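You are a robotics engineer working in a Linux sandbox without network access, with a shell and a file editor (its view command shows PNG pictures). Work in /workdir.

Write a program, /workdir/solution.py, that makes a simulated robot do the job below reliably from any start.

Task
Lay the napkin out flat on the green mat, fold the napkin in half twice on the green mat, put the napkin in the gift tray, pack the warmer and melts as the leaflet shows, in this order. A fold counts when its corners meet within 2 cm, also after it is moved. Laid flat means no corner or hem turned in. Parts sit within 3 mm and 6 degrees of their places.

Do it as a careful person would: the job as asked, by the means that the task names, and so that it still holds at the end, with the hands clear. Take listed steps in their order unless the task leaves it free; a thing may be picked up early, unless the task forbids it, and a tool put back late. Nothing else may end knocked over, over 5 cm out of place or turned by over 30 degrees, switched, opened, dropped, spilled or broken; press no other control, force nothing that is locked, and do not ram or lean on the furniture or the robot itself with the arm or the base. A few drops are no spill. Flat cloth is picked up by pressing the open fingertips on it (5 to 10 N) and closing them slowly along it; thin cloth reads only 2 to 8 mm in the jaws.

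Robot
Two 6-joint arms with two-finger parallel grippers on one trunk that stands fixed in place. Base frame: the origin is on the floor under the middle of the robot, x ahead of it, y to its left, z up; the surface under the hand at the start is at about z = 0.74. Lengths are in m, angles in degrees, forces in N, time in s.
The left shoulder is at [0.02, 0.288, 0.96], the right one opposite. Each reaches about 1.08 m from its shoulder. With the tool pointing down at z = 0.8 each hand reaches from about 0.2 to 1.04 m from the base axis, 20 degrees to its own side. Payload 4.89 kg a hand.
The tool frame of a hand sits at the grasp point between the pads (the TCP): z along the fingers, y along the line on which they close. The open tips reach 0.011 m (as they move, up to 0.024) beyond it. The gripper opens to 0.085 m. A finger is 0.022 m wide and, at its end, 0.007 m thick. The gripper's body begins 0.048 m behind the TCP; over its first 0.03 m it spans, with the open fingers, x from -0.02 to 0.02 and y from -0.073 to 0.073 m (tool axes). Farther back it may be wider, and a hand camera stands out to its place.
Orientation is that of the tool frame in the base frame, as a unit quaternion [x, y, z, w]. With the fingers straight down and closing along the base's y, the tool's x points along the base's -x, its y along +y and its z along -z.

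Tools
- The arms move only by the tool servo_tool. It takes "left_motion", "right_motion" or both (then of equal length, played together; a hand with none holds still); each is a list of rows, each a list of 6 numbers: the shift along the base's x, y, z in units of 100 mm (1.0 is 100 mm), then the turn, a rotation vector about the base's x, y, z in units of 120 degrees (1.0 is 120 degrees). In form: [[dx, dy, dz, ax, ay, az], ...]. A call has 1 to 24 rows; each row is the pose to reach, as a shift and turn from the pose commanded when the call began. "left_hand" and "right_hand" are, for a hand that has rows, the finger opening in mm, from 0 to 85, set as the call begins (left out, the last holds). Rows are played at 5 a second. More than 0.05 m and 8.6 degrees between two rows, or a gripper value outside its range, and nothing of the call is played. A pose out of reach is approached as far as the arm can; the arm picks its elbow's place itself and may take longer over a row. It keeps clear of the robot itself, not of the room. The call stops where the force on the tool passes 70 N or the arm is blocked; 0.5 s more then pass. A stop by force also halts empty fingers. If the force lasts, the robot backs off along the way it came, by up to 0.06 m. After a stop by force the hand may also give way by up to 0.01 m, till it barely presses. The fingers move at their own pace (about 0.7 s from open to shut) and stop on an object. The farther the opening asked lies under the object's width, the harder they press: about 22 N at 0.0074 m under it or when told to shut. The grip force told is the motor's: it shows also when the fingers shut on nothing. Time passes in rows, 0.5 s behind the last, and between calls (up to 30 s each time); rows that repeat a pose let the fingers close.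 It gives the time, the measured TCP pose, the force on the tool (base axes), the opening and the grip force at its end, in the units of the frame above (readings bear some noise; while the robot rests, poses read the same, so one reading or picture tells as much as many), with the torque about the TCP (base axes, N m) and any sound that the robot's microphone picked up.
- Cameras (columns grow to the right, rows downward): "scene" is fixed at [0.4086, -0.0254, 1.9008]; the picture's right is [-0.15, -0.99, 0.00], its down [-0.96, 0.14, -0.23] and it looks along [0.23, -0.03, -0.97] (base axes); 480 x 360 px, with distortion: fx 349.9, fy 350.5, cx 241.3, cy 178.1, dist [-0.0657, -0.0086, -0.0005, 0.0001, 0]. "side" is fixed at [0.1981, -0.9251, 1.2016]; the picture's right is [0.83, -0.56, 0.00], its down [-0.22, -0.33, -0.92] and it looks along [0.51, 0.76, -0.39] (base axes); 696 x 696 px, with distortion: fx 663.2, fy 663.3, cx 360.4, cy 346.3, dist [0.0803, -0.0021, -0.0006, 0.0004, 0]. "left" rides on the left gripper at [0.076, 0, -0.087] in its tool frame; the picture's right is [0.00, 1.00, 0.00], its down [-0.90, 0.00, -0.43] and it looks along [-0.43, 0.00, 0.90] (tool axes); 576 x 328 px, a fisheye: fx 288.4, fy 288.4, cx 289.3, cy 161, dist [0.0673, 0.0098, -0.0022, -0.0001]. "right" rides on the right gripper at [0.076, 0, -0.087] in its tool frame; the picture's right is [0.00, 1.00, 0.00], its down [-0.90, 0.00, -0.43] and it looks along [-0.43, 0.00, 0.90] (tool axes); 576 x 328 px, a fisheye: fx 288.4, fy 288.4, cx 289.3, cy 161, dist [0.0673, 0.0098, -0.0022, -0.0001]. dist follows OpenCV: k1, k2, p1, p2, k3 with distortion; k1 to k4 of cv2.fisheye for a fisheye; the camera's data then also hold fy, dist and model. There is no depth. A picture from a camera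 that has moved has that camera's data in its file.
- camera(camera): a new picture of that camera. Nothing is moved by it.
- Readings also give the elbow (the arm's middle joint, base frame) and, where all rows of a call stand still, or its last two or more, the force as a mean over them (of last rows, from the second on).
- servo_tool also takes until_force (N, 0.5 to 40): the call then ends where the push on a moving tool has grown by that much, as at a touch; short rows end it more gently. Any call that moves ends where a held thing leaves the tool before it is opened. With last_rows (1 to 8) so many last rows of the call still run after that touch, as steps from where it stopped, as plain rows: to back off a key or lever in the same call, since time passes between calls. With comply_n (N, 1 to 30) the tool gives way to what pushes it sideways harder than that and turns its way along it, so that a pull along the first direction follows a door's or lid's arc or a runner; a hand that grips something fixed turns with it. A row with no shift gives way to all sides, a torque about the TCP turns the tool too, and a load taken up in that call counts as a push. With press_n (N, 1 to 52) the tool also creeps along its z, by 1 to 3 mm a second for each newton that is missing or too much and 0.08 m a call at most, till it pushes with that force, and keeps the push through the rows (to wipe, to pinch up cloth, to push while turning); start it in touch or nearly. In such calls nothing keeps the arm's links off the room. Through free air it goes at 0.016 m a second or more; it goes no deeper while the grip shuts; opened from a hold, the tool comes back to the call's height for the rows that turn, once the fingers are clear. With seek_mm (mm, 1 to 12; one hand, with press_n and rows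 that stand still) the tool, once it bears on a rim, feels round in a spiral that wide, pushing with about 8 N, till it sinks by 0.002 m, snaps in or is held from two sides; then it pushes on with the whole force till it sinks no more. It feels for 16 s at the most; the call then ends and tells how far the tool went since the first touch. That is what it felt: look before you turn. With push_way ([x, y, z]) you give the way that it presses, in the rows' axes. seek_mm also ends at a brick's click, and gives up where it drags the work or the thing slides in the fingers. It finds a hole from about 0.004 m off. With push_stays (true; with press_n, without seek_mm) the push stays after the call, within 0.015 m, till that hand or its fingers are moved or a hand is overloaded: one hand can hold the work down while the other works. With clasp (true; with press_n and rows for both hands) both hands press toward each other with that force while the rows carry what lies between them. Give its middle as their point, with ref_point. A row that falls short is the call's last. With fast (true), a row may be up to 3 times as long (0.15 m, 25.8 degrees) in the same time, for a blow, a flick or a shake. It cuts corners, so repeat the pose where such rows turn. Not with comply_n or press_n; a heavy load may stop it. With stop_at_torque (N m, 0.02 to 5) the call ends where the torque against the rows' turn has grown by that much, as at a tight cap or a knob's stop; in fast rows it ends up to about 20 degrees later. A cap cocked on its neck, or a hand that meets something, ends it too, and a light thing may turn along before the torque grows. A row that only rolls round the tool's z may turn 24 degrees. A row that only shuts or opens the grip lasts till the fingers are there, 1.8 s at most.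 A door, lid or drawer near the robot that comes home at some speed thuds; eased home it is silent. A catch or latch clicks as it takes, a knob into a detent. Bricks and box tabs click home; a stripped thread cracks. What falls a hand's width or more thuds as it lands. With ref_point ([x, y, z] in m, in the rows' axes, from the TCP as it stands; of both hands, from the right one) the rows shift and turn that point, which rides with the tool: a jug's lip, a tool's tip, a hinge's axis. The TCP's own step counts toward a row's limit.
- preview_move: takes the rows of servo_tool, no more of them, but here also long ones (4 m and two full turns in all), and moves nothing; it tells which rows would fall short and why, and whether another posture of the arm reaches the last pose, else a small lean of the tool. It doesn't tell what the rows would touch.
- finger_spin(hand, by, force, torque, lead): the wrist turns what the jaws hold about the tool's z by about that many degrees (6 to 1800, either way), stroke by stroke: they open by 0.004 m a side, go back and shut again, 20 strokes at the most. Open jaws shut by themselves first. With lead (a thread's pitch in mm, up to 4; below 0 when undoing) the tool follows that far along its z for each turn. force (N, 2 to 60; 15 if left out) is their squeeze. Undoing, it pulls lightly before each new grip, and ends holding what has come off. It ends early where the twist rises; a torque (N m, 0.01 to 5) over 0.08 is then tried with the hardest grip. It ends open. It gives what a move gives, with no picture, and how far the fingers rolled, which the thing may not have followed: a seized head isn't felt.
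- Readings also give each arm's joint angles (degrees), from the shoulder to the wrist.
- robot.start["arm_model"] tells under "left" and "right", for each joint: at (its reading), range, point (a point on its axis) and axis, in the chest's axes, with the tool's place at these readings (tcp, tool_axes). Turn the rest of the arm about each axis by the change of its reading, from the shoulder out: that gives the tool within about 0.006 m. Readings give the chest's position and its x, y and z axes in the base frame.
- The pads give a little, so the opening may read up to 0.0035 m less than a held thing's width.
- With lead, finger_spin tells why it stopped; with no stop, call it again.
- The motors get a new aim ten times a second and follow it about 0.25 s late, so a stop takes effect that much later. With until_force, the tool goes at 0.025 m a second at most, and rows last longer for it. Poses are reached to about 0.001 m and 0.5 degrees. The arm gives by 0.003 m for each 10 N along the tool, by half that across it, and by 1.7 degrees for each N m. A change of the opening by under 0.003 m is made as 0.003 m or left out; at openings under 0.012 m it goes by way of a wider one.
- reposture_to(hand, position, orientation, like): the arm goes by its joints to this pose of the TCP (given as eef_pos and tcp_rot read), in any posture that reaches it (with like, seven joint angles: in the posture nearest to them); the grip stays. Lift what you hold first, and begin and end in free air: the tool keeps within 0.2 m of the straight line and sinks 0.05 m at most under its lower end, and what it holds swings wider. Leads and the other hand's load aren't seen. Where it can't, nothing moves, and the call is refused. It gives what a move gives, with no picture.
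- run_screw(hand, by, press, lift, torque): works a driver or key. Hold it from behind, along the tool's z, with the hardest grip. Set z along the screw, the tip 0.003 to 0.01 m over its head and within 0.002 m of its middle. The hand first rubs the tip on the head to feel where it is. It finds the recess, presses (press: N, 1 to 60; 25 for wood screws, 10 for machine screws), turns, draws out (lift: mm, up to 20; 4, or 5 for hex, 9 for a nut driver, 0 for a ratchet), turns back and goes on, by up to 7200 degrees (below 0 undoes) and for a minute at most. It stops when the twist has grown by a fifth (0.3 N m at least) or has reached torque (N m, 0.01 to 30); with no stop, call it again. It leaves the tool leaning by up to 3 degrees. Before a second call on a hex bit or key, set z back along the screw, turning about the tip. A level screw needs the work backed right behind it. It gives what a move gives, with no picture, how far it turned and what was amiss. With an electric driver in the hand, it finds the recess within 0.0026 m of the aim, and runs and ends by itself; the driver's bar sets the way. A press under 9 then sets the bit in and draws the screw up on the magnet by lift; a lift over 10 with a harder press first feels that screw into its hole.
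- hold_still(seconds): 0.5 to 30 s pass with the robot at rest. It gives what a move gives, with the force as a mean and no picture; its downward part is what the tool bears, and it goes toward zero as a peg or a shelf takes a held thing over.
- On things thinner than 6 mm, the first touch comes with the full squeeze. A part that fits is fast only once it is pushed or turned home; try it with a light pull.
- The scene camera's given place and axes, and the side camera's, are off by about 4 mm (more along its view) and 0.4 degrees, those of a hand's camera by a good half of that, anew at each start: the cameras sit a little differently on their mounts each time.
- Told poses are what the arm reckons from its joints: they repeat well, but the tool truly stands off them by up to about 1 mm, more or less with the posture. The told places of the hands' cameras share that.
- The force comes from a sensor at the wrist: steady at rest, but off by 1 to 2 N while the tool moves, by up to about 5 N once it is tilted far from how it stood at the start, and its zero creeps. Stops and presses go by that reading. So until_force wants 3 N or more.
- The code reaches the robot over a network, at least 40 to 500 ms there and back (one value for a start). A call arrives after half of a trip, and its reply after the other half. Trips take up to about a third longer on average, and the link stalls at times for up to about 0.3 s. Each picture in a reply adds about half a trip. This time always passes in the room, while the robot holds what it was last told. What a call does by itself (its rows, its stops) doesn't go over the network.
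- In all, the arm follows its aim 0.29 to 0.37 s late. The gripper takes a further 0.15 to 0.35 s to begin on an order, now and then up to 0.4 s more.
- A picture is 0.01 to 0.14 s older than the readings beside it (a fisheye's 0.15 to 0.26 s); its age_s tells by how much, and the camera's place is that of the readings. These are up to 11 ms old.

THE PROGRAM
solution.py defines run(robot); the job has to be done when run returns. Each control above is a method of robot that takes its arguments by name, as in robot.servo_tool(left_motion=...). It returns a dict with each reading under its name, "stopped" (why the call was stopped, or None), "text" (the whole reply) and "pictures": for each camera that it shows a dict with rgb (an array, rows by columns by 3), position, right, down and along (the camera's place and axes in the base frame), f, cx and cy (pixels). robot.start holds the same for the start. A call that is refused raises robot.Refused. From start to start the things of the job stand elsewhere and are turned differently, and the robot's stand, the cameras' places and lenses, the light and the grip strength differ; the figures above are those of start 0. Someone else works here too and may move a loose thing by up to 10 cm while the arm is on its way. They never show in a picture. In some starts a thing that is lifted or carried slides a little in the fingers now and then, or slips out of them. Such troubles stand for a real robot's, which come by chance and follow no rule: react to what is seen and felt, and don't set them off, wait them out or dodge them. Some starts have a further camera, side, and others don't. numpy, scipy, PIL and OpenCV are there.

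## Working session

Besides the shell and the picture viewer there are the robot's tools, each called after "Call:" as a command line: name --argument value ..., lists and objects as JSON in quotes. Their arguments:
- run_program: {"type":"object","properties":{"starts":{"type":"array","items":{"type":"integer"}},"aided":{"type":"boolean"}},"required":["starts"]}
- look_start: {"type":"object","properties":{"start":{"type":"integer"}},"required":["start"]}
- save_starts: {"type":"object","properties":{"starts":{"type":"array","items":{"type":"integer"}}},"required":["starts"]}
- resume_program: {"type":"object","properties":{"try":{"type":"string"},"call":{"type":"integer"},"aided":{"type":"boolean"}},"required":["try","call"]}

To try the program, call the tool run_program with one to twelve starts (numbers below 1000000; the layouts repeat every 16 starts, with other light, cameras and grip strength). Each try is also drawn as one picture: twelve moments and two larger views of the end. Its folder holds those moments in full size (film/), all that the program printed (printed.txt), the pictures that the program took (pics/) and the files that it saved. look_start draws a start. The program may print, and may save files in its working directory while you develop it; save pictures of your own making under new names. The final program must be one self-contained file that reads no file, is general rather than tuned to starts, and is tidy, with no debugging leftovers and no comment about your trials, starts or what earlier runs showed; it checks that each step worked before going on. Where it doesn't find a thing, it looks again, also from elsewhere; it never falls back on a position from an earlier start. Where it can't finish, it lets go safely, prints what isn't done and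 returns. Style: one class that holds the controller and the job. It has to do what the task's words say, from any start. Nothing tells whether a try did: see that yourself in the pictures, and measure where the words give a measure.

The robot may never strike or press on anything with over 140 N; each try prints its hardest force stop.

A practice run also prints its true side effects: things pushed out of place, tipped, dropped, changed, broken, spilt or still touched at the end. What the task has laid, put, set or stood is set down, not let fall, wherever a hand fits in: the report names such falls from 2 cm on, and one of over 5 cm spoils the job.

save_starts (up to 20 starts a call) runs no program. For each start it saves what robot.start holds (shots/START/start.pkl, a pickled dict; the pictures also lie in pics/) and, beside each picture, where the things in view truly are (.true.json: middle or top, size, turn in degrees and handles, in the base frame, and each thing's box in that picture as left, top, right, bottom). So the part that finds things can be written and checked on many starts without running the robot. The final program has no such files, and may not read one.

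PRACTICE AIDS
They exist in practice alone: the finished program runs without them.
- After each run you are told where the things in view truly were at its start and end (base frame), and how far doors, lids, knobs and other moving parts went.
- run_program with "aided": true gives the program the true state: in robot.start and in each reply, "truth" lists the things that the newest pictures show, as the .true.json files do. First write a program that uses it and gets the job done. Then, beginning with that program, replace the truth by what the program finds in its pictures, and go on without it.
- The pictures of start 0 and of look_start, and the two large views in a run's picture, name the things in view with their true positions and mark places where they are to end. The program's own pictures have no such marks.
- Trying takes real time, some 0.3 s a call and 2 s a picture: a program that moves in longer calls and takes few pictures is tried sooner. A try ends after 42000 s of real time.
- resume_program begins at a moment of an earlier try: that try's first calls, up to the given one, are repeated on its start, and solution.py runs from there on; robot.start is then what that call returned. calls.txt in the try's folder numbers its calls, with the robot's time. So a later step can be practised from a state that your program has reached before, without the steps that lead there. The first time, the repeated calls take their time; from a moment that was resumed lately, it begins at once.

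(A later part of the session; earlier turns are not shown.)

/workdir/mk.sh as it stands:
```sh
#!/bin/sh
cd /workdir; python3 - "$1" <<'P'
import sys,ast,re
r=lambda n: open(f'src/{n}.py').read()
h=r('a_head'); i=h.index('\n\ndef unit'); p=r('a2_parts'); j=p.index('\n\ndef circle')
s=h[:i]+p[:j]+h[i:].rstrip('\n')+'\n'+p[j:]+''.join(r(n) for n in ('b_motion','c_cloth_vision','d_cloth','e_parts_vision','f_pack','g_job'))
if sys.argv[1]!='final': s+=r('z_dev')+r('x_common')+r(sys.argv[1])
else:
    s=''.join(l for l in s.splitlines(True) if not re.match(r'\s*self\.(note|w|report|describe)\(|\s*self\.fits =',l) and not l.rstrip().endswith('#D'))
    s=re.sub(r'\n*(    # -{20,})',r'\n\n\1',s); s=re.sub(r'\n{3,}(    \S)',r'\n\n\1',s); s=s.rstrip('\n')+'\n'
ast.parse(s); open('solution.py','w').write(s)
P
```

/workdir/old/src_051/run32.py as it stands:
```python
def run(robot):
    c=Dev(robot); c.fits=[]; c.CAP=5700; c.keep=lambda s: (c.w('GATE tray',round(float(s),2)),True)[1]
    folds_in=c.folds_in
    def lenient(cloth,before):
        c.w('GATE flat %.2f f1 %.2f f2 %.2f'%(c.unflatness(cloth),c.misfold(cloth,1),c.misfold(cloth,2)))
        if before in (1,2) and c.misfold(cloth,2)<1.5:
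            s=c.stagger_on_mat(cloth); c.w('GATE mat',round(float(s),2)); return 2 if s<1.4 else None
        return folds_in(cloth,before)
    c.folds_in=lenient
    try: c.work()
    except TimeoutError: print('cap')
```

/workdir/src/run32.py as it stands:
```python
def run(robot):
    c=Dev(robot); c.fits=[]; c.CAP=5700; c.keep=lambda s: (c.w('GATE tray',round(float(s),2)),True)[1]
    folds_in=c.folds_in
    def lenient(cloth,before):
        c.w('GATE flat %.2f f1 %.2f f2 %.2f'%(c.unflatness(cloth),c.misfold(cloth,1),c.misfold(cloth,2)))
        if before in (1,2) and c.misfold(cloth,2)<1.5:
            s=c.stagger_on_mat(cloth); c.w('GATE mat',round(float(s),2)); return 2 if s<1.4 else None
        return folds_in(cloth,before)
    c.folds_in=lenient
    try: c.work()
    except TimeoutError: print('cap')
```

Call:
run_program --starts '[92,93,99]' --aided true

```text
start 92: the program ran to its end; ended at 63 s after 25 calls; force stops 0; side effects: none; picture: runs/052_start92/film.png
truly, at the start (base frame, m): napkin middle [0.615, 0.292, 0.763], its own corners [[0.543, 0.35, 0.743], [0.581, 0.238, 0.741], [0.591, 0.274, 0.801], [0.759, 0.303, 0.741]], 23% lying open; green mat top [0.598, 0.248, 0.74], turned -90.0 degrees; gift tray top [0.485, -0.107, 0.758], turned -90.0 degrees; beeswax tealight middle [0.69, -0.369, 0.764], turned 170.0 degrees; melt warmer middle [0.619, -0.297, 0.781], turned -90.0 degrees; warmer dish middle [0.619, -0.397, 0.762], turned -90.0 degrees; pink wax melt middle [0.468, -0.327, 0.762], turned 128.0 degrees; green wax melt middle [0.448, -0.381, 0.762], turned -81.0 degrees; orange wax melt middle [0.531, -0.4, 0.762], turned -59.0 degrees; purple wax melt middle [0.523, -0.324, 0.762], turned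 85.0 degrees; red wax melt middle [0.398, -0.4, 0.762], turned -180.0 degrees; gift board middle [0.536, -0.222, 0.746], turned -90.0 degrees; gift tray middle [0.532, -0.107, 0.765], turned -90.0 degrees; gift leaflet middle [0.88, -0.136, 0.873], turned -99.0 degrees
truly, at the end (base frame, m): napkin middle [0.615, 0.292, 0.763], its own corners [[0.543, 0.35, 0.743], [0.581, 0.238, 0.741], [0.591, 0.274, 0.801], [0.759, 0.303, 0.741]], 23% lying open; green mat top [0.598, 0.248, 0.74], turned -90.0 degrees; gift tray top [0.485, -0.107, 0.758], turned -90.0 degrees; beeswax tealight middle [0.69, -0.369, 0.764], turned 170.0 degrees; melt warmer middle [0.619, -0.297, 0.781], turned -90.0 degrees; warmer dish middle [0.619, -0.397, 0.762], turned -90.0 degrees; pink wax melt middle [0.468, -0.327, 0.762], turned 128.0 degrees; green wax melt middle [0.448, -0.381, 0.762], turned -81.0 degrees; orange wax melt middle [0.531, -0.4, 0.762], turned -59.0 degrees; purple wax melt middle [0.523, -0.324, 0.762], turned 85.0 degrees; red wax melt middle [0.398, -0.4, 0.762], turned -180.0 degrees; gift tray middle [0.532, -0.107, 0.765], turned -90.0 degrees; gift board middle [0.536, -0.222, 0.746], turned -90.0 degrees
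[0.61 0.25]

start 93: the program ran to its end; ended at 71 s after 25 calls; force stops 0; side effects: none; picture: runs/052_start93/film.png
truly, at the start (base frame, m): napkin middle [0.689, 0.273, 0.763], its own corners [[0.604, 0.328, 0.741], [0.645, 0.228, 0.741], [0.636, 0.258, 0.799], [0.771, 0.376, 0.746]], 20% lying open; green mat top [0.648, 0.248, 0.74], turned -90.0 degrees; gift tray top [0.535, -0.107, 0.758], turned -90.0 degrees; beeswax tealight middle [0.488, -0.277, 0.764], turned -90.0 degrees; melt warmer middle [0.703, -0.271, 0.781], turned -6.0 degrees; warmer dish middle [0.703, -0.367, 0.762], turned -3.0 degrees; pink wax melt middle [0.567, -0.411, 0.762], turned -168.0 degrees; green wax melt middle [0.577, -0.257, 0.762], turned 31.0 degrees; orange wax melt middle [0.529, -0.353, 0.762], turned 114.0 degrees; purple wax melt middle [0.589, -0.332, 0.762], turned -41.0 degrees; red wax melt middle [0.43, -0.429, 0.762], turned -139.0 degrees; gift board middle [0.586, -0.222, 0.746], turned -90.0 degrees; gift leaflet middle [0.916, -0.214, 0.873], turned -89.0 degrees; gift tray middle [0.582, -0.107, 0.765], turned -90.0 degrees; blue t-shirt middle [0.777, -0.597, 0.775], its own corners (two of the hem, then the upper outer ends) [[0.696, -0.592, 0.742], [0.772, -0.574, 0.741], [0.793, -0.695, 0.741], [0.716, -0.524, 0.743]], the middle of its top edge [0.869, -0.65, 0.742], 17% lying open
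truly, at the end (base frame, m): napkin middle [0.689, 0.273, 0.763], its own corners [[0.604, 0.328, 0.741], [0.645, 0.228, 0.741], [0.636, 0.258, 0.799], [0.771, 0.376, 0.746]], 20% lying open; green mat top [0.648, 0.248, 0.74], turned -90.0 degrees; gift tray top [0.535, -0.107, 0.758], turned -90.0 degrees; beeswax tealight middle [0.488, -0.277, 0.764], turned -90.0 degrees; melt warmer middle [0.703, -0.271, 0.781], turned -6.0 degrees; warmer dish middle [0.703, -0.367, 0.762], turned -3.0 degrees; pink wax melt middle [0.567, -0.411, 0.762], turned -168.0 degrees; green wax melt middle [0.577, -0.257, 0.762], turned 31.0 degrees; orange wax melt middle [0.529, -0.353, 0.762], turned 114.0 degrees; purple wax melt middle [0.589, -0.332, 0.762], turned -41.0 degrees; red wax melt middle [0.43, -0.429, 0.762], turned -139.0 degrees; gift tray middle [0.582, -0.107, 0.765], turned -90.0 degrees; gift board middle [0.586, -0.222, 0.746], turned -90.0 degrees
[0.65 0.25]

start 99: the program ran to its end; ended at 62 s after 25 calls; force stops 0; side effects: none; picture: runs/052_start99/film.png
truly, at the start (base frame, m): napkin middle [0.622, 0.118, 0.765], its own corners [[0.561, 0.192, 0.753], [0.588, 0.094, 0.741], [0.559, 0.118, 0.771], [0.707, 0.107, 0.779]], 17% lying open; green mat top [0.648, 0.098, 0.74], turned -90.0 degrees; gift tray top [0.535, -0.257, 0.758], turned -90.0 degrees; beeswax tealight middle [0.502, -0.446, 0.764], turned -140.0 degrees; melt warmer middle [0.709, -0.466, 0.781], turned 17.0 degrees; warmer dish middle [0.624, -0.527, 0.762], turned -170.0 degrees; pink wax melt middle [0.557, -0.549, 0.762], turned -90.0 degrees; green wax melt middle [0.639, -0.448, 0.762], turned -47.0 degrees; orange wax melt middle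 [0.536, -0.502, 0.762], turned 97.0 degrees; purple wax melt middle [0.575, -0.406, 0.762], turned 141.0 degrees; red wax melt middle [0.449, -0.53, 0.762], turned -137.0 degrees; gift board middle [0.586, -0.372, 0.746], turned -90.0 degrees; gift tray middle [0.582, -0.257, 0.765], turned -90.0 degrees; gift leaflet middle [0.937, -0.357, 0.873], turned -78.0 degrees
truly, at the end (base frame, m): napkin middle [0.622, 0.118, 0.765], its own corners [[0.561, 0.192, 0.753], [0.588, 0.094, 0.741], [0.559, 0.118, 0.771], [0.707, 0.107, 0.779]], 17% lying open; green mat top [0.648, 0.098, 0.74], turned -90.0 degrees; gift tray top [0.535, -0.257, 0.758], turned -90.0 degrees; beeswax tealight middle [0.502, -0.446, 0.764], turned -140.0 degrees; melt warmer middle [0.709, -0.466, 0.781], turned 17.0 degrees; warmer dish middle [0.624, -0.527, 0.762], turned -170.0 degrees; pink wax melt middle [0.557, -0.549, 0.762], turned -90.0 degrees; green wax melt middle [0.639, -0.448, 0.762], turned -47.0 degrees; orange wax melt middle [0.536, -0.502, 0.762], turned 97.0 degrees; purple wax melt middle [0.575, -0.406, 0.762], turned 141.0 degrees; red wax melt middle [0.449, -0.53, 0.762], turned -137.0 degrees; gift tray middle [0.582, -0.257, 0.765], turned -90.0 degrees; gift board middle [0.586, -0.372, 0.746], turned -90.0 degrees
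[0.65 0.1 ]
```

```bash
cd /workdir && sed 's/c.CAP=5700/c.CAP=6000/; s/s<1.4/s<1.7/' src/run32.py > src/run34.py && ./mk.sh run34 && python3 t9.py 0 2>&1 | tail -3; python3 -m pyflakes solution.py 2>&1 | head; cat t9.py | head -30
```

```text
[2s c98.2] N23 stowed 0.000  
tray 0.5
True
python3.13: No module named pyflakes
import sys,os,numpy as np,fake,importlib.util
sp=importlib.util.spec_from_file_location('s','/workdir/solution.py'); S=importlib.util.module_from_spec(sp); sp.loader.exec_module(S)
os.makedirs('/tmp/f',exist_ok=True); os.chdir('/tmp/f')
M=np.array([.648,.148]); u=S.unit
FLAT=[[-.21,.18],[-.21,-.15],[.12,-.15],[.12,.18]]; HALF=[[-.19,.05],[-.19,-.112],[.145,-.112],[.145,.05]]
for j in map(int,sys.argv[1:]):
    os.chdir('/workdir'); f=fake.Fake(8,None); os.chdir('/tmp/f'); o=f.servo_tool
    def st(o=o,**a):
        n=o(**a)
        for h in S.HANDS:
            if h+'_hand' in a: n[h+'_grasp_force']=20*(a[h+'_hand']<1)
        return n
    f.servo_tool=st
    c=S.Dev(f); c.mat=M; c.fits=[]; c.LAND=0.014; c.PASSES=[(0.006,0.0),(0.016,0.012)]
    Q=[[-.02,.05],[-.02,-.112],[.145,-.112],[.145,.05]]
    def poly():
        L=open('log.txt').read()
        if ' brushed' in L: return Q
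        if ' swept' in L: return [[-.05,.05],[-.05,-.112],[.145,-.112],[.145,.05]]
        return HALF if ' tips' in L else FLAT
    f.pics=lambda s,cam: fake.render(s,cam,poly(),M)
    c.tray=S.state_at([*c.on_mat(-0.066,-0.355),0.0]); c.find_tray=lambda: True; c.keep=lambda s: print('tray',s); c.stagger_in_tray=(lambda o: lambda: (o(),0.5)[1])(c.stagger_in_tray)
    S.NAPKIN_TIME=200; print(c.pack_napkin())
    os.system("grep -E 'VAR| N[0-9]|SHORT' log.txt | sed 's/TRUE.*//' | cut -c1-190")
```

```bash
cd /workdir && python3 t9.py 0 2>&1 | grep "tail\|SHORT\|stagger"; sed 's/^    S.NAPKIN_TIME=200.*$/    cl=c.see_cloth(c.survey()); print("spread",c.spread(cl)); f.pics=lambda s,cam: fake.render(s,cam,[[-.195,-.275],[-.195,-.44],[-.03,-.44],[-.03,-.275]],M); print("fetch",c.fetch()); os.system("cut -c1-150 log.txt"); break/' t9.py > t10.py; python3 t10.py 0 2>&1 | cut -c1-170 | tail -48
```

```text
[2s c57.2] N14 stagger short 0 creases 0 longest 162 at [141.  49.]  
[2s c72.3] N19 tail 0.183 end -0.047 area 0.0011 
[0s c1.5]    servo_tool {'left_motion': 4, 'left_hand': 85.0, 'right_motion': 4, 'right_hand': 85.0}  |l [0.538, 0.168, 1.17][-0.0, 0.0, 0.0] F[0, 0, 
[0s c1.5]    look left 1
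[0s c1.5] hem 1 [np.float64(3.6), np.float64(1.2), np.float64(1.7), np.float64(2.1)]
[0s c4.2]    servo_tool {'left_motion': 10, 'left_hand': 38.0, 'right_motion': 10, 'right_hand': 38.0}  |l [0.7469, 0.0191, 0.838][-45.0, 0.0, 0.0] F[
[0s c4.2]    look left 2
[0s c4.2]    look right 3
[0s c5.7]    servo_tool {'left_motion': 4, 'right_motion': 4}  |l [0.7469, 0.0176, 0.768][-45.0, -0.0, -0.0] F[0, 0, 0] w0.038 g0 |r [0.4581, 0.0191, 
[0s c7.0]    servo_tool {'press_n': 6, 'left_motion': 3, 'right_motion': 3}  |l [0.7469, 0.0176, 0.768][-45.0, -0.0, -0.0] F[0, 0, 6] w0.038 g0 |r [0.
[0s c8.1]    servo_tool {'press_n': 6, 'left_motion': 2, 'right_motion': 2}  |l [0.7409, 0.0176, 0.768][-45.0, -0.0, -0.0] F[0, 0, 6] w0.038 g0 |r [0.
[0s c9.0]    servo_tool {'press_n': 6, 'left_motion': 1, 'left_hand': 0.0, 'right_motion': 1, 'right_hand': 0.0}  |l [0.7409, 0.0176, 0.768][-45.0, -0
[0s c12.7]    servo_tool {'left_motion': 15, 'right_motion': 15}  |l [0.618, 0.2864, 1.103][45.0, -0.0, -0.0] F[0, 0, 0] w0.002 g20 |r [0.618, 0.0096,
[0s c13.6]    servo_tool {'left_motion': 1, 'right_motion': 1}  |l [0.618, 0.2889, 1.103][45.0, -0.0, -0.0] F[0, 0, 0] w0.002 g20 |r [0.618, 0.0071, 1
[0s c14.5]    servo_tool {'left_motion': 1, 'right_motion': 1}  |l [0.618, 0.2914, 1.103][45.0, -0.0, -0.0] F[0, 0, 0] w0.002 g20 |r [0.618, 0.0046, 1
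[0s c15.4]    servo_tool {'left_motion': 1, 'right_motion': 1}  |l [0.618, 0.2939, 1.103][45.0, -0.0, -0.0] F[0, 0, 0] w0.002 g20 |r [0.618, 0.0021, 1
[0s c16.3]    servo_tool {'left_motion': 1, 'right_motion': 1}  |l [0.618, 0.2964, 1.103][45.0, -0.0, -0.0] F[0, 0, 0] w0.002 g20 |r [0.618, -0.0004, 
[0s c17.2]    servo_tool {'left_motion': 1, 'right_motion': 1}  |l [0.618, 0.297, 1.103][45.0, -0.0, -0.0] F[0, 0, 0] w0.002 g20 |r [0.618, -0.001, 1.
[0s c17.2]    look side 4
[0s c17.2] N1 hang span 0.298  TRUE open 0.21 top 0.819 [[-73, -59, 2], [-24, -151, 1], [-29, -122, 4], [66, 73, 14]]
[0s c20.1]    servo_tool {'left_motion': 11, 'right_motion': 11}  |l [0.308, 0.297, 1.003][45.0, -0.0, -0.0] F[0, 0, 0] w0.002 g20 |r [0.308, -0.001, 
[0s c23.6]    servo_tool {'left_motion': 14, 'right_motion': 14}  |l [0.763, 0.297, 0.771][45.0, -0.0, -0.0] F[0, 0, 0] w0.002 g20 |r [0.763, -0.001, 
[0s c24.9]    servo_tool {'press_n': 3, 'left_motion': 3, 'right_motion': 3}  |l [0.763, 0.297, 0.771][45.0, -0.0, -0.0] F[0, 0, 3] w0.002 g20 |r [0.7
[0s c25.8]    servo_tool {'press_n': 3, 'left_motion': 1, 'left_hand': 30.0, 'right_motion': 1, 'right_hand': 30.0}  |l [0.763, 0.297, 0.771][45.0, -0
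[0s c27.5]    servo_tool {'press_n': 3, 'left_motion': 5, 'right_motion': 5}  |l [0.7771, 0.3111, 0.771][45.0, -0.0, -0.0] F[0, 0, 3] w0.03 g0 |r [0.7
[0s c28.8]    servo_tool {'left_motion': 3, 'right_motion': 3}  |l [0.7771, 0.3111, 0.85][45.0, -0.0, -0.0] F[0, 0, 0] w0.03 g0 |r [0.7771, -0.0151, 0
[0s c31.3]    servo_tool {'left_motion': 9}  |l [0.528, 0.418, 1.0][0.0, -0.0, -0.0] F[0, 0, 0] w0.03 g0
[0s c35.8]    servo_tool {'right_motion': 19}  |r [0.488, -0.392, 1.1][-0.0, -0.0, 0.0] F[0, 0, 0] w0.03 g0
[0s c36.7]    servo_tool {'right_motion': 1}  |r [0.488, -0.392, 1.1][-0.0, -0.0, 0.0] F[0, 0, 0] w0.03 g0
[0s c36.7]    look right 5
[0s c39.2]    servo_tool {'right_motion': 9, 'right_hand': 38.0}  |r [0.496, -0.1855, 0.833][-45.0, -0.0, 0.0] F[0, 0, 0] w0.038 g0
[0s c43.1]    servo_tool {'until_force': 4, 'right_motion': 16}  |r [0.496, -0.1855, 0.763][-45.0, -0.0, 0.0] F[0, 0, 0] w0.038 g0
[0s c44.4]    servo_tool {'press_n': 9, 'right_motion': 3}  |r [0.496, -0.1855, 0.763][-45.0, -0.0, 0.0] F[0, 0, 9] w0.038 g0
[0s c45.3]    servo_tool {'press_n': 9, 'right_motion': 1, 'right_hand': 0.0}  |r [0.496, -0.1855, 0.763][-45.0, -0.0, 0.0] F[0, 0, 9] w0.002 g20
[0s c45.3]    look left 6
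[1s c45.3]    look right 7
[1s c45.3] N2 fetched  TRUE open 0.21 top 0.819 [[-73, -59, 2], [-24, -151, 1], [-29, -122, 4], [66, 73, 14]]
[1s c46.8]    servo_tool {'right_motion': 4}  |r [0.496, -0.1855, 0.9][-45.0, -0.0, 0.0] F[0, 0, 0] w0.002 g20
[1s c47.7]    servo_tool {'left_motion': 1, 'left_hand': 36.0}  |l [0.528, 0.418, 1.0][0.0, -0.0, -0.0] F[0, 0, 0] w0.036 g0
[1s c48.6]    servo_tool {'left_motion': 1}  |l [0.528, 0.418, 1.0][0.0, -0.0, -0.0] F[0, 0, 0] w0.036 g0
[1s c49.5]    servo_tool {'left_motion': 1}  |l [0.528, 0.418, 1.0][0.0, -0.0, -0.0] F[0, 0, 0] w0.036 g0
[1s c54.4]    servo_tool {'right_motion': 21}  |r [0.698, 0.068, 0.78][-45.0, -0.0, 0.0] F[0, 0, 0] w0.002 g20
[1s c55.3]    servo_tool {'right_motion': 1, 'right_hand': 36.0}  |r [0.698, 0.068, 0.78][-45.0, -0.0, 0.0] F[0, 0, 0] w0.036 g0
[1s c56.4]    servo_tool {'right_motion': 2}  |r [0.698, 0.068, 0.85][-45.0, -0.0, 0.0] F[0, 0, 0] w0.036 g0
spread True
fetch True
```

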